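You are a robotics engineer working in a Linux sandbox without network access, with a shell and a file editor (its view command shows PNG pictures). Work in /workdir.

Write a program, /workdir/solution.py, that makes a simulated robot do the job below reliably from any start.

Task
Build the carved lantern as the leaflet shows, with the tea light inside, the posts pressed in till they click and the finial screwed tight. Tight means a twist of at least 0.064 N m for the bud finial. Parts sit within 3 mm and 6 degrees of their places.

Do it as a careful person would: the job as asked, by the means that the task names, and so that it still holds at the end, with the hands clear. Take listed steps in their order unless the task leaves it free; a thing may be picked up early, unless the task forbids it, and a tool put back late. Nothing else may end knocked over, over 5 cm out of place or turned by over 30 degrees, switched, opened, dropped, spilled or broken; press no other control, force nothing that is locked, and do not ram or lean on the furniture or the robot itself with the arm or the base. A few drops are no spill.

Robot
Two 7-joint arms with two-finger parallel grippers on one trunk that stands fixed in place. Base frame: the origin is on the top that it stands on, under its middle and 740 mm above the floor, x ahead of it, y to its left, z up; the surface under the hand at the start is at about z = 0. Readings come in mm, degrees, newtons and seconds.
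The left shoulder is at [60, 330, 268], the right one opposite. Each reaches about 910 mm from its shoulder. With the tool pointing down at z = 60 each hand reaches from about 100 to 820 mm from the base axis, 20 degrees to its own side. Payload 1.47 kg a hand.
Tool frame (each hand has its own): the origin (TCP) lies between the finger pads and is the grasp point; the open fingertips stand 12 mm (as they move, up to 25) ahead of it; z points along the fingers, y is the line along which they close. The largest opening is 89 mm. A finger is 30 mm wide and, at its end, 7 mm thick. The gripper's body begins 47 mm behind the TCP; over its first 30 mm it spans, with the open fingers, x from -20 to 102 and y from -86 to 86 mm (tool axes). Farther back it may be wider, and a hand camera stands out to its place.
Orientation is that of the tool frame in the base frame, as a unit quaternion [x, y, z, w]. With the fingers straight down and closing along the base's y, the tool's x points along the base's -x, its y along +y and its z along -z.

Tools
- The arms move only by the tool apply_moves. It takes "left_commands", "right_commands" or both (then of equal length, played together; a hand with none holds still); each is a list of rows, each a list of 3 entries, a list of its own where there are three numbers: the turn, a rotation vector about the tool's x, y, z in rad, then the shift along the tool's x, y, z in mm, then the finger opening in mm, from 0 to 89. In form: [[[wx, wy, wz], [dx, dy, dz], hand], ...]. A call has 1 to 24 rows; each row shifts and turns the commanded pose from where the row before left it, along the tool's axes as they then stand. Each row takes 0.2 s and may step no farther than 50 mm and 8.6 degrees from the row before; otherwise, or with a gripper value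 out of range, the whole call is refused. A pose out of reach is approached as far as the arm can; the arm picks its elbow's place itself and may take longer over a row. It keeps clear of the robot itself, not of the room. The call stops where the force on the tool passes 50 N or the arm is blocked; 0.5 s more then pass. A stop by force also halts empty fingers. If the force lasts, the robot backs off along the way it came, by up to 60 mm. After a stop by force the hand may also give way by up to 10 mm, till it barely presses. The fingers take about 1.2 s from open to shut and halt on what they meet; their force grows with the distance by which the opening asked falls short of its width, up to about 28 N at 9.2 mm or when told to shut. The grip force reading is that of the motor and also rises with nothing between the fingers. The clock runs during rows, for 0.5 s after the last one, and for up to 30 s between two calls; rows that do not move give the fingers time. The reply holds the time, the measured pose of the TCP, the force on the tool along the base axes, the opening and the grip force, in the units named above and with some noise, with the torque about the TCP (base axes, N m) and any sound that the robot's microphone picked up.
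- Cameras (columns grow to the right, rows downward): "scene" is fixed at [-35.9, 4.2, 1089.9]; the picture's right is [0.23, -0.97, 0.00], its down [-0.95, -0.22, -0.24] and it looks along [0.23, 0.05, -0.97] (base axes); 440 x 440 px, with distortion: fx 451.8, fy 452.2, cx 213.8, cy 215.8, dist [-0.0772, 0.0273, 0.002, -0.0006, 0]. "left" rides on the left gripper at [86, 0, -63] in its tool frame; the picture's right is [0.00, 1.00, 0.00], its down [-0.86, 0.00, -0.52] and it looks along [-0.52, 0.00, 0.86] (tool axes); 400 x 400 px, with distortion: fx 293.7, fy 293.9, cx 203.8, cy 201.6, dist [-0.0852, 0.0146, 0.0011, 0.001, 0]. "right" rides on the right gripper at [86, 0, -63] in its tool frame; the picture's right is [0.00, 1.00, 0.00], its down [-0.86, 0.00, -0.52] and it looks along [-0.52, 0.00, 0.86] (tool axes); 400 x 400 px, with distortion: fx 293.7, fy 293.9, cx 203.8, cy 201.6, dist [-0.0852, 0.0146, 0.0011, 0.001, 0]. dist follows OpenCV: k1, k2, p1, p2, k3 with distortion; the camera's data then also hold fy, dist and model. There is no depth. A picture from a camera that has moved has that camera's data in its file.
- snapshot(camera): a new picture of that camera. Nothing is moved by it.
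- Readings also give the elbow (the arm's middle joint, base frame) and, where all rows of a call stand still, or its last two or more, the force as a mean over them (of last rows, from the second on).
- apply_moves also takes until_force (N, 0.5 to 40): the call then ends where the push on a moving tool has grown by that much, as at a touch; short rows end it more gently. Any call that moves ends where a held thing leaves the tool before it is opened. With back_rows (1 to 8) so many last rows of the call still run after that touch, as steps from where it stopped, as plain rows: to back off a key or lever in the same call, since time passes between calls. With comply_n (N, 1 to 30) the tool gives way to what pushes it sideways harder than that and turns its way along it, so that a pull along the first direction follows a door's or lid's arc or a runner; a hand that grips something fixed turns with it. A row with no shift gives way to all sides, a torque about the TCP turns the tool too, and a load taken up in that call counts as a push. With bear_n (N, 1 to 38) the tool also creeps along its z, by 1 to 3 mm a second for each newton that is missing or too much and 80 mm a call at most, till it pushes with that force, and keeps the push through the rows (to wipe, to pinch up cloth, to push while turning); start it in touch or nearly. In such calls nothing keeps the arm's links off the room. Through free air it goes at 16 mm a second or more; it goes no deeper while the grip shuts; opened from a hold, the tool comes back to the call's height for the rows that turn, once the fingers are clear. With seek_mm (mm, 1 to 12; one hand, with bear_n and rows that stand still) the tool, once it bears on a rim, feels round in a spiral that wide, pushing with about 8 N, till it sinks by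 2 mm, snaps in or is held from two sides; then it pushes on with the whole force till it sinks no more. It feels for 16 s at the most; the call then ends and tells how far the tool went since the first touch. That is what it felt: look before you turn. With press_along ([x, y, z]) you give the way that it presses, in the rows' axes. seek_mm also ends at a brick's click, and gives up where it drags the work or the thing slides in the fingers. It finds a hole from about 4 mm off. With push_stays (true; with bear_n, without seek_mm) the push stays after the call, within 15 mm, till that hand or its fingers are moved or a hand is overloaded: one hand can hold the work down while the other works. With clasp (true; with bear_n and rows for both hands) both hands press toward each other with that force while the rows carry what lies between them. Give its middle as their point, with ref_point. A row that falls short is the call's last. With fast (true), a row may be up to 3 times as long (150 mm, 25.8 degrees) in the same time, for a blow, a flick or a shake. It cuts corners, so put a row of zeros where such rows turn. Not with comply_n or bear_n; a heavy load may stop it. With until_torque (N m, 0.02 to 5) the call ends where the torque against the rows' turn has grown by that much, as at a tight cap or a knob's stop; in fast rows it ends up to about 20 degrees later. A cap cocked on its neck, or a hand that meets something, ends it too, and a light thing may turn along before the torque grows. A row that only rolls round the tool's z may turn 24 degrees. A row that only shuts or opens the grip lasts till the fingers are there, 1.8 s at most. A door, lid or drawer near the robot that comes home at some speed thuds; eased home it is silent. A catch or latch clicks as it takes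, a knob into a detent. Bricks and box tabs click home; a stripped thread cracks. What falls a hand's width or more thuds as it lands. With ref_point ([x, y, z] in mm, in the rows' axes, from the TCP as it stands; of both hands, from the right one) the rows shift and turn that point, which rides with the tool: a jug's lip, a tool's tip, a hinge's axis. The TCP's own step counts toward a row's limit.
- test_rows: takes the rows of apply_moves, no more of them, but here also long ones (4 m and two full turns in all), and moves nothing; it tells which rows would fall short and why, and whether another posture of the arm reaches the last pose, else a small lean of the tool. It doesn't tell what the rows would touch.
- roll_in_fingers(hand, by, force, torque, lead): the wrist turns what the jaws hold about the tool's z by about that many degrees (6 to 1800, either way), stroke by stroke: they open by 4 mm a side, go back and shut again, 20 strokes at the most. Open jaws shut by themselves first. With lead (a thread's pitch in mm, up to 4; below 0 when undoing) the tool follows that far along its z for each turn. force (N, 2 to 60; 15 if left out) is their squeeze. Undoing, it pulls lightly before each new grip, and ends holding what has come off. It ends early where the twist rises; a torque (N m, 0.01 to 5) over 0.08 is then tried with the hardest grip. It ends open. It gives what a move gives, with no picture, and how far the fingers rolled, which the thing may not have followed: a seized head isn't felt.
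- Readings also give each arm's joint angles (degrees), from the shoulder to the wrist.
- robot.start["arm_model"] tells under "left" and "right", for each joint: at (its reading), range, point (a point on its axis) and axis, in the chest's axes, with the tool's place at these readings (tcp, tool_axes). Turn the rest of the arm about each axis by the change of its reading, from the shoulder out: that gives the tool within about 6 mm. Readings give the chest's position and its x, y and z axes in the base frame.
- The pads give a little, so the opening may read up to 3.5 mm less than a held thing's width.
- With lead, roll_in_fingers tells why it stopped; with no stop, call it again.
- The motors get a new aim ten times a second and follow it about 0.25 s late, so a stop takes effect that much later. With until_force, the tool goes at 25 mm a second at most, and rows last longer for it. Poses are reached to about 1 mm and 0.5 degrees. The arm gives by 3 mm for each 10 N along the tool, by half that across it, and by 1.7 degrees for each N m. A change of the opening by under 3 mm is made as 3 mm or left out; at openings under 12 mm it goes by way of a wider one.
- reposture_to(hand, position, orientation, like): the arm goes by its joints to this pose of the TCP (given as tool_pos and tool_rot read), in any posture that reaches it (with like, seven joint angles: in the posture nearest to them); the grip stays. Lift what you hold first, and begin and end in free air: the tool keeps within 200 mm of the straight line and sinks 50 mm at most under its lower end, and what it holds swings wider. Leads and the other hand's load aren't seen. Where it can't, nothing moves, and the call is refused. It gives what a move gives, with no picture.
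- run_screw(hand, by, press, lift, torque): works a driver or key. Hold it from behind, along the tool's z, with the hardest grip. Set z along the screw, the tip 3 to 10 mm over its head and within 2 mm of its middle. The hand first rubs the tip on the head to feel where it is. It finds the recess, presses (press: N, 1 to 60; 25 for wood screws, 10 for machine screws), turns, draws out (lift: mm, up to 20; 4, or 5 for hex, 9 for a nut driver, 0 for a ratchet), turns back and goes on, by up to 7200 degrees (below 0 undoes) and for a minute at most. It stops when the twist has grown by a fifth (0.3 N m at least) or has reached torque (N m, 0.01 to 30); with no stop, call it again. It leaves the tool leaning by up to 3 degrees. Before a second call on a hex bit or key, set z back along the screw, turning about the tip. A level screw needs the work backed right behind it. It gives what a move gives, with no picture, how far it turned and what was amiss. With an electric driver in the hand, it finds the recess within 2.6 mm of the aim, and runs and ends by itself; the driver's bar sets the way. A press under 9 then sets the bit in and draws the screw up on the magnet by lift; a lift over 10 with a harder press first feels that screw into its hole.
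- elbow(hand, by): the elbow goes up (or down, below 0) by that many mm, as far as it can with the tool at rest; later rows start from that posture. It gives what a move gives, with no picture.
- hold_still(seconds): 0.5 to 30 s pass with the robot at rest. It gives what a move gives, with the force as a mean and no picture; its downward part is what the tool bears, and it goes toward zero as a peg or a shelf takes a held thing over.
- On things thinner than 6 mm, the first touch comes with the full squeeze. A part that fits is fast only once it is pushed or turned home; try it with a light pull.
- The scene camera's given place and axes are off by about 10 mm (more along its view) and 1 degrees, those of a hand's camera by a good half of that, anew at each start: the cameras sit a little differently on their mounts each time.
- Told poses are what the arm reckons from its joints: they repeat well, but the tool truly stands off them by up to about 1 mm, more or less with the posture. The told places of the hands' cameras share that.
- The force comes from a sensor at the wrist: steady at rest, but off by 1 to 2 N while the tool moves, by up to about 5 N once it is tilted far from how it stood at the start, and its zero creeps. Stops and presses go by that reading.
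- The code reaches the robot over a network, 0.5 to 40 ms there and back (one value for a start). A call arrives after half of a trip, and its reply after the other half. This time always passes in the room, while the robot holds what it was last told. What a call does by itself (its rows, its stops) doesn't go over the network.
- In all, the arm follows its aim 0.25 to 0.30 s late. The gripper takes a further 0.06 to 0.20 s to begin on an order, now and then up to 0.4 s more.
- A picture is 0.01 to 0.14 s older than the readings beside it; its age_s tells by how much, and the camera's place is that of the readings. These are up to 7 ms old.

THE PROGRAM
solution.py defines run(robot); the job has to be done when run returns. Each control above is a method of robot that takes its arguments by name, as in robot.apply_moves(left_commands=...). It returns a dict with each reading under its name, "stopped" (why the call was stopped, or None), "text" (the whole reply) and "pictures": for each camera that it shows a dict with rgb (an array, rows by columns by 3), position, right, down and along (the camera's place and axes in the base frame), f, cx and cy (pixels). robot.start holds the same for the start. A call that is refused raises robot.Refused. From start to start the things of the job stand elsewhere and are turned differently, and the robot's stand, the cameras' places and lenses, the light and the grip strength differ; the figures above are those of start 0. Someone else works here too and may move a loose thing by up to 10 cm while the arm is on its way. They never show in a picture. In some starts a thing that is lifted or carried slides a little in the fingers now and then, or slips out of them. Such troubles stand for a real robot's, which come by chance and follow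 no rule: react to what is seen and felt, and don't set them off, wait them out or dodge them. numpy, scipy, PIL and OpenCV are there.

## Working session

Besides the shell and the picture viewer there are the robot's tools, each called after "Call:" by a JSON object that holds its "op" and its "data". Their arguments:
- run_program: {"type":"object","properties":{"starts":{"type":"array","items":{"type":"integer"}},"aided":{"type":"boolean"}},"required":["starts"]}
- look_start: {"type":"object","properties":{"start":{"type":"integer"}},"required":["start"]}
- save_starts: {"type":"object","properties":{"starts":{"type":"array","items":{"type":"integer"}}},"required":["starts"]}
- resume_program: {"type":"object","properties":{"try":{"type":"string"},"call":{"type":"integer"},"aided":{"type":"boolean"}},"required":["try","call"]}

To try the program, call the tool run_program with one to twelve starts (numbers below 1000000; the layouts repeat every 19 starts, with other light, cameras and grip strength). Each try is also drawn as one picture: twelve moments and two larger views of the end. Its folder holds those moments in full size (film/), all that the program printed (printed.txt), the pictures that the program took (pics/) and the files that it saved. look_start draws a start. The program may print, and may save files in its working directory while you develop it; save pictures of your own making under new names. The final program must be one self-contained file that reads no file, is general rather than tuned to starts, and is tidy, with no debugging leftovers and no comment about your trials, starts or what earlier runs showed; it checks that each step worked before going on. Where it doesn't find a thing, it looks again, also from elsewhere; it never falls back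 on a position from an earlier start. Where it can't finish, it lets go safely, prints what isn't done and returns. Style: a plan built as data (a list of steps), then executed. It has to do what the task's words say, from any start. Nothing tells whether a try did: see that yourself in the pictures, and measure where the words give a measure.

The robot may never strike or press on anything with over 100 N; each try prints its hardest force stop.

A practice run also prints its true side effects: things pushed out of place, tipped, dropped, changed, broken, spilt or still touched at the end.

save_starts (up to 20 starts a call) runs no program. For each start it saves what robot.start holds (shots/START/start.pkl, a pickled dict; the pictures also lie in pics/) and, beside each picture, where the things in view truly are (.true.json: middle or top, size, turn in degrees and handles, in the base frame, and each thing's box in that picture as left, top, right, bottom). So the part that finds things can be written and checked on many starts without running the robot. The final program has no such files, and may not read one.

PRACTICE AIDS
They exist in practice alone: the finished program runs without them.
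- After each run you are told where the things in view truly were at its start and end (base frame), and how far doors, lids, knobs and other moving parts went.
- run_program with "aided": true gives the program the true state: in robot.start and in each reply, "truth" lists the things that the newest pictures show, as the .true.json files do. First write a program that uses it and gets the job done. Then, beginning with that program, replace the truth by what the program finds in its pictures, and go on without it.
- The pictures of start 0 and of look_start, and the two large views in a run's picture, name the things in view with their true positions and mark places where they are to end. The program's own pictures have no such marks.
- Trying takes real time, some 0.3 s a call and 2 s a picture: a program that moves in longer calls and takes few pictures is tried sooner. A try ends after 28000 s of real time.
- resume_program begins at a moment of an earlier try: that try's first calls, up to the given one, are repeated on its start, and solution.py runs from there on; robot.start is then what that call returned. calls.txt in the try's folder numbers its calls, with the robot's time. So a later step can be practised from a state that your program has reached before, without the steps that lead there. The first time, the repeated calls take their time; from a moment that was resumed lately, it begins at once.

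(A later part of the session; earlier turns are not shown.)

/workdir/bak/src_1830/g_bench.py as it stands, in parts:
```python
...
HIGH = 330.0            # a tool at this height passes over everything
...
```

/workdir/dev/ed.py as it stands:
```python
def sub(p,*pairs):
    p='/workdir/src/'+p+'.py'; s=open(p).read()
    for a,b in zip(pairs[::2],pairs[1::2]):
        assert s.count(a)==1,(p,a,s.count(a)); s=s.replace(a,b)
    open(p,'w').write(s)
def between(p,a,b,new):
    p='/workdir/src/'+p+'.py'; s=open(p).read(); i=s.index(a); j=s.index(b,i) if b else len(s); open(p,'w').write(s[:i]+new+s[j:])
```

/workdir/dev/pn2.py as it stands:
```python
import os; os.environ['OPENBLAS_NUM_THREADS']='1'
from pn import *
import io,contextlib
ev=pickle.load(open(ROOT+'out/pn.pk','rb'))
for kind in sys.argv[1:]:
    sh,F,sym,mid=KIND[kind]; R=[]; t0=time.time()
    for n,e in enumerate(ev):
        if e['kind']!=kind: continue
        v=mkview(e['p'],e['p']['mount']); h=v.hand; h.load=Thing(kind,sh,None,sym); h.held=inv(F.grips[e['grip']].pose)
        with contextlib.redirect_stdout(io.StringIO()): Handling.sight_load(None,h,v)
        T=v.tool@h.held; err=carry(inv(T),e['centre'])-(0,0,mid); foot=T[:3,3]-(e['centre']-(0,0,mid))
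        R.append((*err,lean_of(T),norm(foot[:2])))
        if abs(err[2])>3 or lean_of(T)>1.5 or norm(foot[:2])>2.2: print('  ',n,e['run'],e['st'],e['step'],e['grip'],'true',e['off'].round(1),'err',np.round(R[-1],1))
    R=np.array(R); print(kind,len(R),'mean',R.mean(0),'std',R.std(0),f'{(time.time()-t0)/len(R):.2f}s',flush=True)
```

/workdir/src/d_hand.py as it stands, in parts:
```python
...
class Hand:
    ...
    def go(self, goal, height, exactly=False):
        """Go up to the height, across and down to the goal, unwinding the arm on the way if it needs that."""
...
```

```bash
cd /workdir; cat src/i_job.py; cat dev/build.py dev/full.py
```

```text
# ---------------------------------------------------------------- the job

STEEP = (-60, -45, -30, 30, 45, 60)


def from_above(point, yaws, opening, width, back, pitches=(0, -15, 15)):
    """Grips of a standing part, with the lowest corner of the fingertips at the point's height."""
    def tool(yaw, pitch):
        aside = 9.0 * (abs(pitch) > 25)
        rise = (15 - aside) * abs(math.sin(math.radians(pitch)))
        return pose(point) @ tool_at((0, 0, rise), yaw, pitch) @ at(math.copysign(aside, pitch), 0, -fingertip(width))

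    return [Grip(tool(yaw, pitch), opening, width, back) for yaw in yaws for pitch in pitches]


def from_below(z, opening, width):
    """Grips of an upturned part, with the fingertips at z along its axis."""
    return [grip._replace(pose=DOWN @ grip.pose) for grip in from_above((0, 0, -z), [0], opening, width, 55, (0, -20, 20, -45, 45))]


def deepest(radius, width, slant, aside):
    """A slanting tool's place against a point at the height radius, with the fingertips as low as the table allows."""
    sine, cosine = math.sin(math.radians(slant)), math.cos(math.radians(slant))
    depth = (radius - 1.5 - 15 * abs(sine) + aside * sine) / cosine
    return at(-aside, 0, np.clip(depth, 3.0, 12.5) - fingertip(width))


def from_side(z, radius, width, pitches, foot=0.0, lean=0.0):
    """Grips across a part that lies with its axis at the height radius. It is stood up leaning on its foot's rim."""
    def tool(pitch, slant):
        return tool_at((0, 0, z), 0, pitch) @ deepest(radius, width, slant, math.copysign(5.0, slant) * (abs(slant) > 15))

    return [Grip(tool(side * pitch, side * (90 - pitch)), width + 16, width, 55,
                 lean=at(-side * foot) @ pitched(-side * lean) @ at(side * foot))
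            for side in (1, -1) for pitch in pitches]


def anyhow(z, radius, widths):
    """Rough grips of a lying part. widths: of the part, for each angle by which the hand is turned against it."""
    return [Grip(tool_at((0, 0, z), 0, 90) @ at(yaw=yaw) @ pitched(-slant) @ deepest(radius, width, slant, aside),
                 width + 13, width, 55, 4 + abs(width - widths[0]))
            for turn, width in widths.items() for yaw in {turn, 180 - turn, 180 + turn, -turn % 360}
            for slant in steps(60, 15) for aside in (0, -9, 9)]


def all_round(seat):
    return [at(yaw=yaw) @ seat for yaw in (0, 90, 180, 270)]


CUP_FITTING = Fitting(from_above((0, 0, 8), [0], 65, 47, 55), [at(z=20)], Entry(6, 2.5, (4, 8), 0),
                      from_above((0, 0, 3), [0], 65, 47, 55, STEEP) + from_side(9, 24, 47, [90]),
                      from_below(11, 65, 47), anyhow(9, 24, {0: 47, 90: 18}))
LIGHT_FITTING = Fitting(from_above((0, 0, 11.6), [0], 55, 38, 60), [at(z=30)], Entry(8, 2.5, (4, 8), 0),
                        from_above((0, 0, 3), [0], 55, 38, 60, STEEP) + from_side(10, 19, 38, (70, 90, 110)),
                        from_below(10.5, 55, 38), anyhow(10, 19, {0: 38, 25: 43, 60: 41, 90: 37}))
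FRAME_FITTING = Fitting(from_above((0, 46.25, 2.5), [0, 180], 58, 29.5, 60), [at(z=134)], Entry(11, 4.5, (8, 15), 60),
                        from_above((0, 46.25, 2.5), [0, 180], 50, 29.5, 60, STEEP))
ROOF_FITTING = Fitting(from_above((0, 0, 46.7), [45], 55, 23.5, 60), [at(z=140.5)], Entry(7.5, 2.5, (8, 15), 70),
                       from_above((0, 0, 46.7), [45], 45, 23.5, 60, STEEP), from_below(6.5, 76, 61))
POST_FITTING = Fitting(from_above((0, 0, 81), [0], 42, 22, 65) + from_side(98, 11, 22, (45, 60)),
                       all_round(at(PITCH, PITCH, BASE_TOP - TENON)), Entry(16, 10, (6,), 0),
                       from_side(70, 11, 22, [90]))
PANEL_FITTING = Fitting(from_above((0, 0, 67), [90], 36, 6, 58), all_round(at(PITCH, 0, BASE_TOP)),
                        Entry(109, 103, (5, 12), 0))
FINIAL_FITTING = Fitting(from_above((0, 0, 3), [0], 55, 29, 60, [0]), [at(z=NECK_TOP)], Entry(12, 8.3, (3,), 0),
                         from_above((0, 0, 3), [0], 45, 29, 60, STEEP)
                         + from_side(22, 14.5, 29, (45, 54, 60, 70, 90, 110, 135), 12, 18) + from_side(22, 7, 29, [90]),
                         rough=anyhow(22, 14.5, {0: 29, 35: 35, 50: 40, 90: 44}))
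PRESSABLE = 10.0                # a post or a panel that stands no higher than this above its seat is pushed home
THREAD_PITCH = 1.0
SNUG, TIGHT = 0.07, 0.1         # N m; the second has a margin over the 0.064 N m that count as tight


class Job(Handling):
    """The steps of building the lantern."""

    def bring(self, parts, fitting, support):
        """Take one of the parts and lower it into a free seat. Returns the hand, the seat and the height left."""
        before = support[0].pose
        places = [before @ seat for seat in fitting.seats]
        move = self.fetch([part for part in parts if part.seat is None], fitting,
                          vacant(places, self.things) or vacant(places, self.lantern))
        seat = inv(before) @ move.goal
        return move.hand, seat, self.offer(move.hand, support, seat, fitting.entry)

    def join(self, part, seat):
        part.seat, part.pose = seat, self.base.pose @ seat
        self.lantern.append(part)

    def fit(self, parts, fitting, allowance=SEATED):
        """Put one of the parts in its place on the lantern, and see that it stands no higher than allowed."""
        hand, seat, left = self.bring(parts, fitting, self.lantern)
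        part = hand.load
        if left > SLIDE_ROOM:
            hand.line(hand.lifted(fitting.entry.entry + 10 - left), 8)
            raise Failed(f"the {part.name} jams")
        self.let_go(hand, hand.hold.width + 16)
        part.pose = self.base.pose @ seat
        hand.line(hand.aim @ at(z=-hand.hold.back), 15)
        left = self.rise(hand, part)
        print("RISE", part.name, left)  # dev
        if left == math.inf:
            raise Moved(part)
        if left > allowance:
            part.pose = at(z=left) @ part.pose
            raise Failed(f"the {part.name} is not seated")
        self.join(part, seat)

    def feel(self, part, top):
        """Touch the top of a fitted part with the shut fingertips. Returns how far it stands above its seat."""
        hand, level = self.busy, part.pose[2, 3] + top + fingertip(0)
        hand.grip(0)
        hand.line(tool_at((*part.pose[:2, 3], level + 16), twist_and_swing(hand.aim)[0]))
        if not hand.lower(22, 3):
            hand.line(hand.lifted(25))
            raise Moved(part)
        print("touch", hand.tool[2, 3] - level)  # dev
        return hand.tool[2, 3] - level

    def click(self):
        """Press the newest post home."""
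        hand = self.busy
        for force in (26, 32, 38):
            self.feel(self.lantern[-1], POST_LENGTH)
            hand.lower(16, force, 1.0)
            hand.line(hand.lifted(25), 8)
            if "snap" in hand.heard or "click" in hand.heard:
                return
        raise Failed("the post did not click")

    def press(self):
        """Feel whether the newest panel stands on the base, and push it down if it doesn't."""
        hand = self.busy
        for force in (6, 12, 18, 18):
            left = self.feel(self.lantern[-1], PANEL_HEIGHT)
            if left > SEATED:
                hand.lower(16, force, 1.0)
            hand.line(hand.lifted(25), 8)
            if left <= SEATED:
                return
        raise Failed("the panel does not go right down")

    def ready_finial(self):
        """Stand the finial up before the growing lantern hems it in, if there is room for that by now."""
        if self.finial.pose is None or lean_of(self.finial.pose) > 45:
            seat = self.base.pose @ ROOF_FITTING.seats[0] @ FINIAL_FITTING.seats[0]
            with contextlib.suppress(NoWay):
                self.fetch([self.finial], FINIAL_FITTING, [seat], ready_only=True)
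        if self.busy.load:
            raise Failed("there is no place to set the finial down")

    def straddle(self):
        """Bring the open fingers down round the finial on its stud."""
        hand, spot = self.busy, carry(self.finial.pose, (0, 0, 35))
        goal, hand.opening = tool_at(spot, hand.outward(spot)), 44
        self.travel(hand, at(z=55) @ goal)
        self.sight(hand, hand.look(), [part for part in self.lantern if part is not self.finial], 6)
        self.finial.pose = self.base.pose @ self.finial.seat
        goal = placed(goal, carry(self.finial.pose, (0, 0, 35)))
        if hand.ease(goal, 4):
            hand.line(at(z=55) @ goal)
            raise Moved(self.finial)

    def screw_on(self):
        """Put the finial on the roof's stud and turn it down until the twist rises."""
        finial = self.finial
        if finial.seat is None:
            hand, seat, left = self.bring([finial], FINIAL_FITTING, [self.roof])
            if left > FINIAL_FITTING.entry.inside:
                raise Failed("the finial is not on the stud")
            seat, self.base.pose = self.roof.seat @ seat, self.roof.pose @ inv(self.roof.seat)
            self.join(finial, seat)
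            hand.load = None
        else:
            self.straddle()
            if self.rise(self.busy, finial) == math.inf:
                self.lantern.remove(finial)
                finial.seat = None
                raise Moved(finial)
        hand = self.busy
        for _ in range(4):
            reply = hand.call("roll_in_fingers", hand=hand.side, by=1080, lead=THREAD_PITCH, torque=SNUG)
            hand.aim, hand.opening = hand.tool, 44
            level = max(hand.tool[2, 3], finial.pose[2, 3] + 33)
            hand.line(tool_at((*finial.pose[:2, 3], level), twist_and_swing(hand.aim)[0]))
            if reply["stopped"]:
                break
        hand.line(hand.lifted(55), 15)
        left = self.feel(finial, FINIAL_LENGTH)
        hand.line(hand.lifted(25), 8)
        if left > SEATED:
            raise Failed("the finial is not screwed down")

    def tighten(self):
        """Twist the finial a degree at a time until the wrist shows that it is tight."""
        hand = self.busy
        self.straddle()
        zero = hand.twist()
        hand.grip(0)
        for _ in range(40):
            hand.play([hand.aim @ at(yaw=1.0)])
            twist = hand.twist() - zero
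            if twist >= TIGHT:
                break
        hand.grip(44)
        drift = hand.twist() - zero
        print("twist", twist, drift)  # dev
        hand.line(hand.lifted(55), 15)
        if twist - max(drift, 0) < (TIGHT + SNUG) / 2:
            raise Failed("the finial is not tight")

    # ------------------------------------------------------------ setbacks

    def recover(self, trouble):
        """Find out how things stand after a step has failed."""
        hand, thing = self.busy, self.busy.load
        if isinstance(trouble, (Short, Blocked)):
            self.tried[hand.side] += 8 * self.tried[hand.side][-1:]
        if isinstance(trouble, Slipped):
            hand.load = None
            hand.look()  # dev
            hand.grip(hand.hold.width + 16)
            hand.line(hand.raised(hand.aim, min(hand.aim[2, 3] + 60, HIGH)))
            self.locate(thing, hand.tool[:2, 3])
        if isinstance(trouble, Moved):
            if trouble.thing.seat is not None:
                self.locate_lantern()
            elif not trouble.thing.racked and trouble.thing not in self.racks:
                self.locate(trouble.thing, trouble.thing.pose[:2, 3])
        if isinstance(trouble, NoWay):
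            self.review()
        if hand.load:
            self.use(hand)
        if hand.load and type(trouble) is Failed:
            self.put_away()

    def put_away(self):
        self.set_down(self.busy, self.plan_aside(self.busy.load, []).goal)

    def withdraw(self):
        """Put down what a hand still holds, and take both hands out of the way."""
        hand, thing = self.busy, self.busy.load
        with contextlib.suppress(Failed, hand.robot.Refused):
            if thing and not hand.empty:
                self.put_away()
        with contextlib.suppress(Failed, hand.robot.Refused):
            if hand.load and not hand.empty:
                hand.lower(HIGH, 3, 15)
                self.let_go(hand, hand.hold.opening)
        hand.load = None
        for hand in sorted(self.hands, key=lambda h: h is not self.busy):
            with contextlib.suppress(Failed, hand.robot.Refused):
                self.park(hand)


# ---------------------------------------------------------------- the plan

Step = namedtuple("Step", "text action arguments")
ATTEMPTS = 8


def make_plan(job):
    ordinals = "first", "second", "third", "fourth"
    plan = [Step("look over the table", job.survey, ()),
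            Step("put the cup in the base", job.fit, ([job.cup], CUP_FITTING)),
            Step("put the tea light in the cup", job.fit, ([job.light], LIGHT_FITTING))]
    for nth in ordinals:
        plan += [Step("get the finial ready", job.ready_finial, ()),
                 Step(f"put the {nth} post in the base", job.fit, (job.posts, POST_FITTING, PRESSABLE)),
                 Step(f"press the {nth} post till it clicks", job.click, ())]
    for nth in ordinals:
        plan += [Step(f"slide the {nth} panel into its grooves", job.fit, (job.panels, PANEL_FITTING, PRESSABLE)),
                 Step(f"see that the {nth} panel is right down", job.press, ())]
    return plan + [Step("put the top frame on the posts", job.fit, ([job.frame], FRAME_FITTING)),
                   Step("put the roof on the frame", job.fit, ([job.roof], ROOF_FITTING)),
                   Step("screw the finial on", job.screw_on, ()),
                   Step("twist the finial tight", job.tighten, ())]


def carry_out(job, step):
    job.tried.clear()
    for attempt in range(1, ATTEMPTS + 1):
        try:
            return step.action(*step.arguments)
        except Failed as trouble:
            if attempt == ATTEMPTS:
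                raise
            print(f"Trying again to {step.text}: {trouble}.")
            with contextlib.suppress(Failed):
                job.recover(trouble)


def run(robot):
    job = Job(robot)
    plan = make_plan(job)
    for number, step in enumerate(plan):
        try:
            carry_out(job, step)
        except (Failed, robot.Refused) as trouble:
            print(f"Stopped: {trouble}. Not done: {'; '.join(left.text for left in plan[number:])}.")
            break
    else:
        print("The lantern is built.")
    job.withdraw()
import sys, glob, re
src=''.join(open(f).read() for f in sorted(glob.glob('/workdir/src/*.py')))
if sys.argv[1]=='final':
    src=''.join(l for l in src.splitlines(True) if not l.rstrip().endswith('# dev')).rstrip()+'\n'
    src=re.sub(r'\n{4,}','\n\n\n',src)
else:
    src+=open('/workdir/dev/rec.py').read()+open(sys.argv[1]).read().replace('#RESUME',sys.argv[2] if sys.argv[2:] else '')
open('/workdir/solution.py','w').write(src); compile(src,'s','exec'); print(len(src.splitlines()),'lines')
import sys as _sys, time as _time, traceback as _tb
RESUME=None; DROPS=None; SEED=0; TOPPLE=False
#RESUME
def rev_over(self, thing, fitting):
    """Take an upturned thing by its underside, and pass it to the other hand."""
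    if not self.busy.load:
        solids = self.solids(thing)
        options = [(*self.approach(hand, thing, thing.pose, grip.pose, grip.opening, solids), hand, grip)
                   for hand in self.hands for grip in fitting.under]
        cost, start, hand, grip = min(options, key=lambda option: option[0])
        if cost == math.inf:
            raise NoWay(f"there is no way to take the {thing.name}")
        self.use(hand)
        thing.pose = start
        self.take(hand, thing, grip)
    giver, taker, grip = self.busy, self.other(self.busy), fitting.grips[0]
    goals = [frame @ inv(giver.held) for frame in thing.alike(pose(PASSING, (-90 * giver.sign, 0, 0)))]
    giver.go(min(goals, key=giver.bent), HIGH + giver.hang)
    self.sight_load(giver, giver.look())
    fingers = moved(finger_shape(giver.width), giver.tool).solids
    goals = [frame @ grip.pose for frame in thing.alike(giver.tool @ giver.held)]
    goal = min(goals, key=lambda goal: taker.bent(goal) - 30 * clearance(carry(goal, hand_points(grip.opening)), fingers, 8.0))
    taker.opening = grip.opening
    taker.go(goal @ at(z=-110), HIGH)
    taker.line(goal @ at(z=-35))
    taker.ease(goal, 4)
    taker.grip(0)
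    if abs(taker.width - grip.width) > grip.leeway:
        taker.grip(grip.opening)
        taker.line(goal @ at(z=-110))
        raise Blocked(f"the {taker.side} hand did not get hold of the {thing.name}")
    taker.load, taker.hold, taker.held = thing, grip, inv(taker.tool) @ goal @ inv(grip.pose)
    giver.load, self.busy = None, taker
    giver.grip(giver.hold.opening)
    giver.line(giver.aim @ at(z=-80))
    self.park(giver)
    taker.go(tool_at(PASSING, taker.outward(PASSING)), HIGH + taker.hang)

def run(robot):
    robot=Recorder(robot); job=Job(robot); L,R=job.hands; robot.hands={'left':L,'right':R}
    plan=make_plan(job); first=0; out=_sys.stdout; _sys.stdout=robot._log; t0=_time.time()
    def say(*a): print(*a,file=out); print(*a)
    if RESUME: load_state(robot,job,*RESUME[:2]); first=RESUME[2]
    rec=job.recover
    def recover(trouble):
        say(f'! c{robot._n} {robot.tag}: {trouble}'); rec(trouble)
    job.recover=recover
    if DROPS:
        rng=np.random.default_rng(int(abs(robot.start['left_tool_pos'][0]*10)+abs(robot.start['right_tool_pos'][1]*10))+SEED)
        budget=dict(DROPS); trav=job.travel; play=Hand.play; count={}
        def travel(hand,goal):
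            t=hand.load
            if t and budget.get(t.name,0)>0:
                n=len(hand.across(goal,goal[2,3] if goal[2,3]>200 else 230))+(goal[2,3]<160)*3; count[hand]=int(n*rng.uniform(0.35,1.0))
            try: trav(hand,goal)
            finally: count.pop(hand,None)
        def dropping(hand,poses,**o):
            if hand in count:
                k=count[hand]; count[hand]-=len(poses)
                if k<len(poses):
                    count.pop(hand); budget[hand.load.name]-=1; k=max(k-1,0); poses=poses[:k+3]; rows=hand.rows(poses)[:24]
                    for r in rows[k:]: r[2]=min(89.0,hand.width+10)
                    hand.call('apply_moves',**{hand.side+'_commands':rows}); hand.aim=hand.tool
                    say(f'  drop {hand.load.name} at',poses[min(k+1,len(poses)-1)][:3,3].round()); hand.call('hold_still',seconds=1.0)
                    return play(hand,[hand.aim]*6)
            return play(hand,poses,**o)
        job.travel=travel; Hand.play=dropping
    loc=job.locate
    def locate(t,spot=None):
        k0=robot._k; _pickle.dump((job.things.index(t),spot,k0),open(f'loc_{robot._n}.pk','wb')); save_state(robot,job,'locate')
        try: loc(t,spot)
        finally:
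            tr=[(q['centre'],q['tilt']) for q in robot.truth or [] if t.name.split()[-1] in q['name'] and 'leaflet' not in q['name']]
            say('  loc',t.name,'None' if t.pose is None else (carry(t.pose,(0,0,t.shape.edges[:,2].max()/2)).round().tolist(),round(lean_of(t.pose))),'true',tr[-1:] if not t.rack else '',robot._k-k0,'pics')
    job.locate=locate
    def topple(t,F,lean):
        for k in range(3):
            try:
                if lean>100: rev_over(job,t,Fitting([F.under[0]],[],None,under=F.grips))
                else:
                    m=job.plan_aside(t,F.grips); job.use(m.hand); t.pose=m.start; job.take(m.hand,t,m.grip)
                break
            except Failed as e: job.recover(e)
        h=job.busy; so=job.solids(t); opts=[]
        for p in job.stops(t,t.rests[:1])[::1 if not t.symmetry else 3]:
            for yaw in range(0,360,45):
                for up in (8,30,55):
                    f=at(*p[:2,3],0,yaw)@pitched(lean); f=at(z=up-carry(f,t.shape.edges[:,:3])[:,2].min())@f
                    T=f@h.hold.pose; c=h.bent(T)/50+up/10 if h.can_hold(T) and min(h.outline(T)[:,2].min(),h.arm(T)[:,2].min())>6 else 1e9
                    if c<1e8: opts.append((c+job.squeeze(h,T,h.hold.opening,so)+job.crowding(t,f),T))
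        c,T=min([o for o in opts if o[0]<1e8],key=lambda o:o[0]); job.travel(h,T); h.load=None; h.grip(h.hold.opening+10); h.call('hold_still',seconds=1.0); h.line(h.raised(h.aim,h.aim[2,3]+60))
        say(f'  toppled {t.name} {lean} c{robot._n}',T[:3,3].round()); job.locate(t,T[:2,3])
    mode=int(abs(robot.start['left_tool_pos'][0]*10)+abs(robot.start['right_tool_pos'][1]*10))%4
    try:
        for n,step in list(enumerate(plan))[first:]:
            robot.tag=f's{n} '+step.text[:22]; print('=====',n,step.text)
            if TOPPLE:
                try:
                    if 'roof' in step.text and mode in (0,1,2): topple(job.roof,ROOF_FITTING,170)
                    if 'tea light' in step.text and mode in (1,3): topple(job.light,LIGHT_FITTING,170 if mode==1 else 75)
                except (Failed,ValueError) as e: say('TOPPLE FAILED',robot._n,e)
            try: carry_out(job,step)
            except Failed as e:
                if not ((DROPS or TOPPLE) and ('tea light' in step.text or 'ready' in step.text)): raise
                say('SKIPPED',step.text,e); job.withdraw()
            job.busy.play([job.busy.aim]); save_state(robot,job,f'next {n+1}')
        say('BUILT',robot._n,'calls',round(_time.time()-t0),'s')
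    except (Failed,robot.Refused) as e: say(f'STOPPED c{robot._n} {robot.tag}: {e}')
    except Exception: say(_tb.format_exc()[-900:])
    try: job.withdraw()
    finally: _sys.stdout=out; robot._log.flush()
```

```bash
cd /workdir; cat src/e_find.py src/f_calib.py
```

```text
# ---------------------------------------------------------------- finding things on the table

# Colours as log(red / green), log(blue / green) and log(green), each less that of the table.
REDWOOD, DARK_WOOD, PALE_WOOD = (0.55, -0.07, 0.0), (0.34, 0.07, -0.35), (0.29, -0.12, 0.3)
BRASS, GILT, WAX = (0.36, -0.92, 0.1), (0.37, -0.6, 0.4), (0.12, 0.12, 0.85)
MAT = (0.37, 0.35, 0.55)
COLOUR_SPREAD, GLINT_SPREAD = (0.1, 0.16, 0.45), (0.17, 0.35, 0.75)        # the second takes in the brass's reflections
TABLE_CHROMA = (-0.05, -0.23)

LEAFLET_SECTION = ((0, 0), (134, 268), (200, 268), (200, 0))      # x from its foot, and z
CLUTTER_HEIGHT = 28.0

CELL = 3.0
CELLS = np.stack(np.meshgrid(np.arange(30, 720, CELL), steps(690, CELL), indexing="ij"), axis=-1)


class Thing:
    """Something on the table. pose is None while its place is unknown."""

    def __init__(self, name, shape, colour=None, symmetry=90, rests=(np.eye(4),), rack=None):
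        self.name, self.shape, self.colour = name, shape, colour
        self.symmetry = symmetry        # the turn about its axis after which it looks the same; 0 if round
        self.rests = rests              # the ways in which it can lie on the table, the usual one first
        self.rack = rack                # the rack that is made for it
        self.racked = False             # whether it stands in that rack
        self.pose = None
        self.seat = None                # its pose on the base, once it is part of the lantern

    def alike(self, frame):
        """The poses in which it looks the same as in this one."""
        return [frame @ at(yaw=yaw) for yaw in range(0, 360, self.symmetry or 15)]

    def matches(self, frame, other):
        """Whether it looks about the same in the two poses."""
        return any(norm(coords(inv(other) @ same) / (8, 8, 8, 12, 12, 12)) < 1 for same in self.alike(frame))

    def period(self, rest):
        """The turn on the table after which it looks the same in that rest."""
        return self.symmetry if abs(rest[2, 2]) > 0.999 else 360


def cells_in(view, z):
    """The pixels at which the view shows level z over the table's cells, and which cells it shows."""
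    points = np.dstack([CELLS, np.full(CELLS.shape[:2], z)])
    pixels = view.project(points).astype(np.float32)
    seen = view.inside(pixels)
    seen[seen] = ~view.hidden(points[seen], view.fingers, 2)
    return pixels, seen


@functools.lru_cache(32)
def tints(view):
    """The colour of each pixel, less that of the table."""
    red, green, blue = cv2.split(np.log(cv2.blur(view.rgb, (2, 2)) + 6))
    colours = cv2.merge([red - green, blue - green, green])
    pixels, seen = cells_in(view, 0)
    samples, table = cv2.remap(colours, pixels, None, cv2.INTER_LINEAR)[seen], np.r_[TABLE_CHROMA, 0]
    for radius in (0.17, 0.12, 0.08, 0.08):
        bare = norm(samples[:, :2] - table[:2], axis=1) < radius
        table = np.median(samples[bare], axis=0) if bare.any() else table
    return colours - table.astype(np.float32)


def overhead(view, z):
    """The colours that the view shows at level z over the table's cells, and which cells it shows."""
    pixels, seen = cells_in(view, z)
    return cv2.remap(tints(view), pixels, None, cv2.INTER_LINEAR), seen


def likeness(colours, thing, spread=COLOUR_SPREAD):
    return np.exp(-0.5 * (((colours - thing.colour) / spread) ** 2).sum(axis=-1))


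def stencil(shape):
    """A filter that responds to a patch with the shape's outline."""
    outline = shape.edges[:, 1::-1] / CELL
    half = int(np.abs(outline).max()) + 6
    inner = np.zeros((2 * half + 1,) * 2, np.uint8)
    cv2.fillConvexPoly(inner, cv2.convexHull(np.rint(16 * (outline + half)).astype(np.int32)), 1, shift=4)
    ring = cv2.dilate(inner, np.ones((9, 9))) - cv2.dilate(inner, np.ones((3, 3)))
    return (inner / inner.sum() - 0.7 * ring / ring.sum()).astype(np.float32)


def patches(view, thing, rest):
    """Poses at which a patch has the thing's colour and outline, each with the strength of that match."""
    shape = moved(thing.shape, rest)
    colours, seen = overhead(view, min(22.0, 0.8 * shape.edges[:, 2].max()))
    alike = seen * likeness(colours, thing)
    if alike.max() < 0.5:
        return
    period = thing.period(rest)
    yaws = np.arange(0, max(1, min(period, 180)), 10)
    responses = np.stack([cv2.filter2D(alike, -1, stencil(moved(shape, at(yaw=yaw)))) for yaw in yaws])
    best = responses.max(axis=0)
    for _ in range(3):
        cell = np.unravel_index(best.argmax(), best.shape)
        if best[cell] < 0.17:
            return
        for yaw in np.arange(yaws[responses[:, cell[0], cell[1]].argmax()], max(period, 1), 180):
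            yield at(*CELLS[cell], 0, yaw), best[cell]
        best = best * (norm(CELLS - CELLS[cell], axis=2) > 45)


def settle(views, shape, spot, others, reach, turn):
    """Fit a shape that stands level near the spot; it may be off by reach and by turn."""
    grid = (steps(reach, max(1.5, reach / 7)),) * 2 + (0, 0, 0, steps(turn, max(2, turn / 5)))
    spot = search(views, shape, spot, grid, others)
    return refine(views, shape, spot, (4, 4, 0, 0, 0, 4 if turn else 0), others)


def find(views, thing, rests, others):
    """The pose at which the views agree best that the thing lies in one of these rests, or None."""
    poses, scores = [], []
    for view, rest in itertools.product(views, rests):
        shape = moved(thing.shape, rest)
        turn = 1000 / norm(shape.edges[:, :2], axis=1).max() if thing.period(rest) else 0
        for spot, strength in patches(view, thing, rest):
            fit = settle([view], shape, spot, others, 12, turn)
            points = carry(fit.pose, shape.edges[:, :3])
            shown = view.inside(view.project(points)).mean() * (clearance(points, others) > -6)
            poses.append(fit.pose @ rest)
            scores.append(fit.score * shown * min(1.0, 0.4 + strength) * (fit.count > 15))
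    if max(scores, default=0) < 0.5:
        return None
    poses, scores = np.array(poses), np.array(scores)
    alike = (norm(poses[:, None, :3, 3] - poses[:, :3, 3], axis=2) < 25) & (poses[:, :3, 2] @ poses[:, :3, 2].T > 0.9)
    votes = (alike @ scores ** 4 + scores ** 4) * (scores >= 0.5)
    print("find", thing.name, coords(poses[votes.argmax()]), scores[votes.argmax()].round(2), votes.max().round(2), (votes * ~alike[votes.argmax()]).max().round(2))  # dev
    return poses[votes.argmax()]


def skin(shape, rng, count=200):
    """Points spread over the shape's surface, and its normals there."""
    points = rng.uniform(shape.edges[:, :3].min(axis=0) - 1, shape.edges[:, :3].max(axis=0) + 1, (100 * count, 3))
    gaps = [points @ planes[:, :3].T + planes[:, 3] for planes in shape.solids]
    heights = np.array([gap.max(axis=1) for gap in gaps])
    normals = np.array([planes[gap.argmax(axis=1), :3] for planes, gap in zip(shape.solids, gaps)])
    chosen = np.flatnonzero(np.abs(heights.min(axis=0) - 0.4) < 0.4)[:count]
    return points[chosen], normals[heights.argmin(axis=0)[chosen], chosen]


def odds(view, thing, others, backdrop):
    """Two maps of the picture: the odds, from 1 to -1, that it shows the thing, and the height of what is known there."""
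    value = 4 * likeness(tints(view), thing, GLINT_SPREAD if thing.colour is BRASS else COLOUR_SPREAD) - 1
    ground = view.on_level(np.indices(value.shape).T[::2, ::2], 0)
    known, vague = (cv2.resize(view.depth(ground, solids).reshape(np.array(value.shape) // 2), value.shape,
                               interpolation=cv2.INTER_NEAREST) for solids in (others + view.fingers, backdrop))
    value = np.minimum(value, np.select([vague > 0, known > 0], [0.1, 0.6], 1))
    return cv2.GaussianBlur(value, (0, 0), 1.0), known * view.eye[2]


def silhouettes(views, maps, points, normals, rng):
    """Poses, in any orientation, at which a skin round the origin gathers the most odds from the maps."""
    def gathered(frames):
        turn, total = np.swapaxes(frames[..., :3, :3], -1, -2), 0
        world, facing = points @ turn + frames[..., None, :3, 3], normals @ turn
        for view, (values, levels) in zip(views, maps):
            pixels, ray = view.project(world), view.eye - frames[..., None, :3, 3]
            columns, rows = np.moveaxis(np.rint(pixels).astype(int).clip(0, len(values) - 1), -1, 0)
            area = np.einsum("...k,...k", facing, ray / norm(ray, axis=-1, keepdims=True) ** 3).clip(min=0)
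            shown = view.inside(pixels) & (world[..., 2] > levels[rows, columns] - 2)
            total += (values[rows, columns] * shown * area).sum(axis=-1)
        return total

    seeds = [view.on_level(rng.choice(np.argwhere(values.T > 0.35), 1200), rng.uniform(10, 200, (1200, 1)))
             for view, (values, _) in zip(views, maps) if values.max() > 0.35]
    if not seeds:
        return []
    frames = poses_of(np.c_[np.vstack(seeds), Rotation.random(1200 * len(seeds), rng).as_rotvec(degrees=True)])
    frames = frames[np.argsort(-gathered(frames))[:40]]
    spread = np.r_[3 * [0.4 * norm(points, axis=1).max()], 40, 40, 40]
    for scale in np.geomspace(1, 0.05, 16):
        changes = rng.normal(size=(len(frames), 50, 6)) * spread * scale * np.linspace(0, 1, 50)[:, None]
        tries = frames[:, None] @ poses_of(changes)
        frames = tries[np.arange(len(frames)), gathered(tries).argmax(axis=1)]
    print("   gathered", 1e4 * np.sort(gathered(frames))[::-4])  # dev
    return frames[np.argsort(-gathered(frames))]


def find_astray(views, thing, others, backdrop):
    """The best fit of a thing that may lie anyhow, on the table or on something else; or None."""
    shape, turns, rng = thing.shape, bool(thing.symmetry), np.random.default_rng(0)
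    points, normals = skin(shape, rng)
    middle, size = points.mean(axis=0) * (0, 0, 1), norm(np.ptp(points, axis=0))
    tilts = steps(min(16, 900 / size), min(8, 450 / size))

    def fitted(start, tips):
        grid = (steps(6, 3), steps(6, 3), steps(6 if tips else 21, 3), *2 * [tilts if tips else 0], tilts if turns else 0)
        fit = refine(views, shape, search(views, shape, start, grid, others, middle),
                     (5, 5, 5, 6 * tips, 6 * tips, 6 * turns), others, middle)
        edges = carry(fit.pose, shape.edges[:, :3])
        gap = min(clearance(edges, others, 40), edges[:, 2].min())
        print("   astray", carry(start, middle).round(), round(lean_of(start)), "->", carry(fit.pose, middle).round(), round(lean_of(fit.pose)), round(fit.score, 2), fit.count, round(gap))  # dev
        return fit._replace(count=fit.count * (-15 < gap < CLUTTER_HEIGHT) * (0.85 if tips else 1))

    def distinct(frames, count):
        """The first few of the frames that differ, each also turned over."""
        starts = []
        for frame in frames:
            if len(starts) < 2 * count and not any(thing.matches(frame @ pose(-middle), other) for other in starts):
                starts += [frame @ flip @ pose(-middle) for flip in (np.eye(4), DOWN)]
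        return starts

    frames = silhouettes(views, [odds(view, thing, others, backdrop) for view in views], points - middle, normals, rng)
    level = [at(*frame[:3, 3], yaw_of(frame)) for frame in frames]
    fits = [fitted(start, True) for start in distinct(frames, 6)] + [fitted(start, False) for start in distinct(level, 3)]
    return max(fits, key=merit, default=None)


def merit(fit):
    return fit.score ** 2 * fit.count * (fit.score > 0.45)


def share(views, test):
    """For each of the table's cells, the share of the views that show it in a colour which passes the test."""
    looks = [overhead(view, 0) for view in views]
    return sum(seen & test(colours) for colours, seen in looks) / np.maximum(sum(seen for _, seen in looks), 1)


def tinted(chroma, darkest, brightest):
    return lambda c: (norm(c[..., :2] - chroma, axis=2) < 0.2) & (darkest < c[..., 2]) & (c[..., 2] < brightest)


def scenery(views, known):
    """Bodies for the wall, tents for the leaflets and low blocks for other clutter; and some bare spots."""
    bare = cv2.morphologyEx(np.uint8(share(views, tinted((0, 0), -9, 0.6)) > 0), cv2.MORPH_CLOSE, np.ones((3, 3)))
    roomy = CELL * cv2.distanceTransform(bare, cv2.DIST_L2, 3) > 50
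    roomy &= (np.abs(CELLS[..., 0] - 340) < 190) & (np.abs(CELLS[..., 1]) < 520)
    paper = share(views, tinted(WAX[:2], 0.35, 9))
    unknown = (bare == 0) & (share(views, tinted(MAT[:2], -9, 9)) == 0) & (np.abs(CELLS[..., 0] - 370) < 260)
    for planes, z in itertools.product(known, (10, 30)):
        unknown &= (CELLS @ planes[:, :2].T + z * planes[:, 2] + planes[:, 3]).max(axis=2) > 12
    count, labels = cv2.connectedComponents(cv2.morphologyEx(np.uint8(unknown), cv2.MORPH_OPEN, np.ones((3, 3))))
    wall = CELLS[bare.mean(axis=1) > 0.2, :, 0].max(initial=FRONT)
    bodies = block((wall, 2000), (-2000, 2000), (0, 2000)).solids
    for blob in (labels == label for label in range(1, count)):
        if paper[blob].mean() > 0.4 and blob.sum() > 150:
            cells = CELLS[blob | (cv2.dilate(np.uint8(blob), np.ones((5, 13))) > 0) & (paper > 0.9)]
            (foot, right), (_, left) = cells.min(axis=0) - 2, cells.max(axis=0) + 2
            bodies += solid([(foot + x, y, z) for x, z in LEAFLET_SECTION for y in (right, left)]).solids
        elif blob.sum() > 14:
            cells = CELLS[cv2.dilate(np.uint8(blob), np.ones((5, 5))) > 0]
            bodies += solid([np.c_[cells, np.full(len(cells), z)] for z in (0, CLUTTER_HEIGHT)]).solids
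    return bodies, list(CELLS[::10, ::10][roomy[::10, ::10]])

# ---------------------------------------------------------------- camera calibration

# Wrist turn, pitch, distance and the base's place off the picture's middle.
CALIBRATION_VIEWS = ((-110, 31, 250, (70, -45)), (-110, 0, 250, (-60, -30)), (-40, -8, 270, (0, 20)),
                     (-40, 31, 250, (-75, -50)), (40, 31, 250, (0, 50)), (40, 5, 250, (70, -50)),
                     (110, -8, 270, (0, -40)), (110, 31, 250, (-70, -45)))


def solve_mount(sightings, base):
    """The camera's pose on the tool and the base's pose that agree best with all sightings.

    A sighting holds the tool's pose, the base's pose in the camera's frame and that fit's information.
    """
    top = at(z=BASE_TOP)
    arm_error = np.diag(np.array([0.3, 0.3, 0.3, 0.08, 0.08, 0.08]) ** 2)
    whiten = [inv(np.linalg.cholesky(inv(information + 1e-3 * np.eye(6)) + arm_error))
              for _, _, information in sightings]

    def poses(values):
        return MOUNT @ pose(values[:3], values[3:6]), base @ at(values[6], values[7], 0, values[8])

    def misfit(values):
        mount, where = poses(values)
        gaps = [w @ coords(inv(tool @ mount @ seen @ top) @ where @ top)
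                for w, (tool, seen, _) in zip(whiten, sightings)]
        return np.r_[np.concatenate(gaps), values / np.array([6, 6, 6, 0.7, 0.7, 0.7, 30, 30, 10])]

    result = least_squares(misfit, np.zeros(9), loss="soft_l1", f_scale=2.0)
    return (*poses(result.x), np.abs(result.fun[:-9]).max())


def sight_base(view, base, others, reach):
    grid = (steps(reach, 1.5), steps(reach, 1.5), steps(reach / 2, 8), 0, 0, steps(reach / 4, 2))
    rough = search([view], BASE, base, grid, others)
    rough = refine([view], BASE, rough, (5, 5, 10, 1, 1, 3), others, (0, 0, BASE_TOP))
    fit = refine([view], joined(MORTISES, block((-65, 65), (-65, 65), (0, BASE_TOP))), rough.pose,
                 (5, 5, 10, 3, 3, 3), others, (0, 0, BASE_TOP))
    if rough.score > 0.55 and fit.score > 0.7 and fit.count > 60:
        return view.tool, inv(view.camera) @ fit.pose, fit.information
    return None


def calibrate(hand, base, others):
    """Find the camera's true place on the hand from views of the bare base. Returns the base's pose."""
    sightings, worst, hand.mount = [], 0.0, MOUNT
    views = CALIBRATION_VIEWS[::1 if hand.polar(hand.aim)[2] < 0 else -1]
    for twist, pitch, distance, aside in views:
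        middle = carry(base, (0, 0, BASE_TOP))
        tool = hand.facing(middle, hand.outward(middle) + twist, pitch, distance, aside)
        while tool[2, 3] < 180:
            distance += 10
            tool = hand.facing(middle, hand.outward(middle) + twist, pitch, distance, aside)
        if not hand.visit(tool, 180):
            continue
        sighting = sight_base(hand.look(), base, others, 8 if len(sightings) > 2 else 20)
        if sighting:
            sightings.append(sighting)
            hand.mount, base, worst = solve_mount(sightings, base)
        print("calib", hand.side, bool(sighting), coords(inv(MOUNT) @ hand.mount), coords(base), worst)  # dev
    if len(sightings) < 5 or worst > 6:
        raise Failed(f"the {hand.side} camera could not be calibrated")
    return base
```

```bash
cd /workdir; cat src/g_bench.py; cd dev; python3 - <<'E'
from ed import *
sub('h_job','giver.go(min(goals, key=giver.bent), HIGH + giver.hang)','giver.go(min(goals, key=giver.bent), HIGH + giver.hang, exactly=True)')
E
time python3 pn2.py panel | tail -8
```

```text
# ---------------------------------------------------------------- the table with all that is on it

SURVEY_SPOTS = ((200, 10, 50), (400, 90, 0), (400, 360, 0), (260, 520, 0))      # x, y and wrist turn, left hand
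OTHER_SPOTS = ((300, 0, -40), (480, 220, 40), (230, 210, -40), (480, 480, -40), (130, 560, 0))
SURVEY_HEIGHT = 470.0

POLE = joined(turned((55, 0), (55, 40), count=12), block((-50, 55), (-35, 35), (0, 85)),
              turned((26, 0), (26, 1200), count=12))
COLUMNS = [moved(turned((58, 0), (58, 330), count=12), at(*axis)) for axis in SHOULDERS.values()]
UNSEEN = [block((-500, 1000), (660 * side, 1500 * side), (0, 270)) for side in (1, -1)]
FIXTURES = joined(POLE, *COLUMNS, *UNSEEN).solids


def lying(middle, height):
    """The pose of a part on its side, with the middle of its axis at that height over the origin."""
    return pose((middle, 0, height), (0, -90, 0))


def racked(rack, part, z):
    return joined(rack, *[moved(part, at(slot, 0, z)) for slot in RACK_SLOTS])


class Bench:
    """The hands, the things of the job and what is known of their places."""

    def __init__(self, robot):
        readings = dict(robot.start)
        self.hands = [Hand(robot, readings, side) for side in ("left", "right")]
        self.busy = min(self.hands, key=lambda hand: hand.sign * hand.aim[1, 3])
        self.base = Thing("base", joined(BASE, opening(circle(24.5, BASE_TOP, 36))), REDWOOD)
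        self.base.seat = np.eye(4)
        self.cup = Thing("cup", CUP, BRASS, 0, (np.eye(4), lying(9, 24)))
        self.light = Thing("tea light", LIGHT, WAX, 0, (np.eye(4), lying(10, 19)))
        self.frame = Thing("top frame", FRAME, REDWOOD)
        self.roof = Thing("roof", ROOF, DARK_WOOD)
        self.finial = Thing("finial", FINIAL, GILT, 0, (lying(22.5, 14.5), np.eye(4)))
        self.post_rack = Thing("post rack", racked(POST_RACK, POST, POST_FOOT), PALE_WOOD, 180)
        self.panel_rack = Thing("panel rack", racked(PANEL_RACK, PANEL, PANEL_FOOT), PALE_WOOD, 180)
        self.posts = [Thing("post", POST, REDWOOD, 90, (lying(POST_LENGTH / 2, 11),), self.post_rack) for _ in RACK_SLOTS]
        self.panels = [Thing("panel", PANEL, PALE_WOOD, 180, (lying(PANEL_HEIGHT / 2, 3),), self.panel_rack)
                       for _ in RACK_SLOTS]
        self.slots = {}                 # for each rack, the poses of the parts in it
        self.racks = self.post_rack, self.panel_rack
        self.lantern = [self.base]      # the parts that are put together, in their order
        self.things = [self.base, self.frame, self.roof, self.panel_rack, self.post_rack, self.cup, self.light,
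                       self.finial, *self.posts, *self.panels]
        self.scenery = []               # bodies for whatever else is on the table
        self.spots = []                 # places where something can be set down
        self.tried = defaultdict(list)  # for each hand, the poses that it has tried in the present step

    def solids(self, *but):
        """The bodies of all things whose places are known, but those named."""
        return [body for thing in self.things if thing.pose is not None and thing not in but
                for body in moved(thing.shape, thing.pose).solids]

    def park(self, hand):
        if norm(hand.aim[:3, 3] - hand.home[:3, 3]) > 10:
            hand.go(hand.home, HIGH)
            if not hand.poised(exactly=True):
                hand.unwind(hand.home)

    def other(self, hand):
        return self.hands[hand is self.hands[0]]

    def use(self, hand):
        """Make room for this hand."""
        self.park(self.other(hand))
        self.busy = hand

    def look_down(self, hand, spot, twist=0.0):
        """A picture straight down on a spot of the table, in a list that is empty if the hand can't get there."""
        tool = hand.facing((*spot, 0), hand.outward((*spot, 0)) + twist * hand.sign, 31, SURVEY_HEIGHT)
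        self.use(hand)
        return [hand.look()] if hand.visit(tool, HIGH) else []

    def overview(self, spots):
        """Pictures of the whole table, by each hand on its own side."""
        views = []
        for hand in sorted(self.hands, key=lambda h: h is not self.busy):
            for x, y, twist in spots[::-1 if hand.sign * hand.aim[1, 3] > 400 else 1]:
                views += self.look_down(hand, (x, y * hand.sign), twist)
        return views

    def lookouts(self, spot=None):
        """Sets of pictures in which to look for something: first from around the spot, then all over the table."""
        if spot is not None:
            spot = np.clip(spot, (170, -520), (520, 520))
            hand = min(self.hands, key=lambda h: abs(norm(h.shoulder - spot) - 380) + 1000 * bool(h.load))
            hand.opening, around = 0, at(*spot, 0, hand.outward((*spot, 0)))
            yield [view for turn in (-100, 0, 100)
                   for view in self.look_down(hand, (around @ at(yaw=turn) @ at(125))[:2, 3], 0.6 * turn * hand.sign)]
        for spots in SURVEY_SPOTS, OTHER_SPOTS:
            yield self.overview(spots)

    def spot_in(self, views, thing):
        """The best fit of a loose thing in the views, or None."""
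        others = self.solids(thing)
        flat = find(views, thing, thing.rests, others)
        fits = [] if flat is None else [refine(views, thing.shape, flat, (0.01,) * 6, others)]
        print("flat", [(round(fit.score, 2), fit.count) for fit in fits])  # dev
        if not any(fit.score > 0.75 for fit in fits):
            astray = find_astray(views, thing, others, self.scenery + FIXTURES)
            fits += [astray] if astray and not (fits and thing.matches(flat, astray.pose)) else []
        return max(filter(merit, fits), key=merit, default=None)

    def locate(self, thing, spot=None):
        """Find a loose thing anew, beginning at the spot. What shows far from the spot is looked at again."""
        thing.pose = None
        for views in self.lookouts(spot):
            fit = self.spot_in(views, thing)
            if fit and (spot is None or norm(fit.pose[:2, 3] - spot) > 170):
                fit = self.spot_in(next(self.lookouts(fit.pose[:2, 3])), thing)
            if fit:
                sunk = carry(fit.pose, thing.shape.edges[:, :3])[:, 2].min()
                thing.pose = at(z=-sunk * (sunk < 2)) @ fit.pose
                print("located", thing.name, carry(thing.pose, (0, 0, thing.shape.edges[:, 2].max() / 2)).round(), round(lean_of(thing.pose)), round(fit.score, 2), fit.count)  # dev
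                return
        raise Failed(f"the {thing.name} is nowhere to be seen")

    def locate_lantern(self):
        """Find the lantern anew, near where it stood."""
        parts = self.lantern
        shape = joined(*[moved(part.shape, part.seat) for part in parts])
        for views in self.lookouts(self.base.pose[:2, 3]):
            views = sorted(views, key=lambda view: norm(view.eye - self.base.pose[:3, 3]))[:2]
            others = self.solids(*parts)
            spot = search(views[:1], shape, self.base.pose, (steps(114, 3), steps(114, 3), 0, 0, 0, steps(45, 3)), others)
            fit = settle(views, shape, spot, others, 4, 4)
            print("lantern", coords(fit.pose), fit.score, fit.count)  # dev
            if fit.score > 0.5:
                for part in parts:
                    part.pose = fit.pose @ part.seat
                return
        raise Failed("the lantern is nowhere to be seen")

    def find_all(self, things, views, lookouts):
        """Find the things in the views, adding more views for as long as one of them is missing."""
        for more in itertools.chain([[]], lookouts):
            views += more
            for thing in things:
                thing.pose = find(views, thing, thing.rests[:1], self.solids(thing))
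            missing = [thing.name for thing in things if thing.pose is None]
            if not missing:
                return
        raise Failed(f"the {missing[0]} is nowhere to be seen")

    def review(self):
        """Look over the table afresh, for the loose things and for whatever else is on it."""
        views = self.overview(SURVEY_SPOTS)
        for thing in self.things:
            if thing.pose is not None and thing.seat is None and not thing.racked and thing not in self.racks:
                if refine(views, thing.shape, thing.pose, (2,) * 6, self.solids(thing)).score < 0.45:
                    self.locate(thing, thing.pose[:2, 3])
        self.scenery, self.spots = scenery(views, self.solids() + FIXTURES)

    def survey(self):
        """Find the base, calibrate both cameras on it, and find everything else."""
        views, lookouts = [], self.lookouts()
        for thing in self.things:
            thing.pose = None
        self.find_all([self.base], views, lookouts)
        for rack in self.racks:
            rack.pose = find(views, rack, rack.rests, ())
        for hand in sorted(self.hands, key=lambda h: h is not self.busy):
            self.use(hand)
            self.base.pose = calibrate(hand, self.base.pose, self.solids(self.base))
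        self.find_all([self.frame, self.roof, *self.racks, self.cup, self.light, self.finial], views, lookouts)
        for rack, shape, parts, z in ((self.post_rack, POST_RACK, self.posts, POST_FOOT),
                                      (self.panel_rack, PANEL_RACK, self.panels, PANEL_FOOT)):
            rack.pose = settle(views, rack.shape, rack.pose, self.solids(rack), 3, 2).pose
            rack.shape, self.slots[rack] = shape, [at(slot, 0, z) for slot in RACK_SLOTS]
            for part, slot in zip(parts, self.slots[rack]):
                part.pose, part.racked = rack.pose @ slot, True
        self.scenery, self.spots = scenery(views, self.solids() + FIXTURES)
   446 33 108 s17 0 true [ -0.8   1.  -25.2] err [-0.4  2.  -3.5  0.1  2.1]
   467 33 110 s15 0 true [-0.3 -1.3  0.3] err [-0.3 -0.3  4.3  0.1  0.3]
   479 33 111 s17 0 true [-0.1 -2.1  0.5] err [ 0.1 -2.1  0.5  0.3  2.3]
   480 33 111 s19 0 true [-0.5 -2.7 -0.2] err [-0.4 -3.5  4.7  2.5  1. ]
   514 33 114 s21 0 true [  0.2  -1.2 -21.1] err [ 0.3  1.1 -3.3  0.4  0.8]
   557 33 118 s19 0 true [-0.7 -2.3  0.2] err [-0.3 -2.2  0.2  0.1  2.4]
   558 33 118 s21 0 true [ 0.5 -2.3  0.8] err [ 0.8 -2.2  0.8  0.1  2.3]
panel 189 mean [ 0.04  0.04 -0.07  0.24  0.98] std [0.41 1.05 1.19 0.21 0.53] 0.32s
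real	1m0.440s
user	0m53.866s
sys	0m4.267s
```

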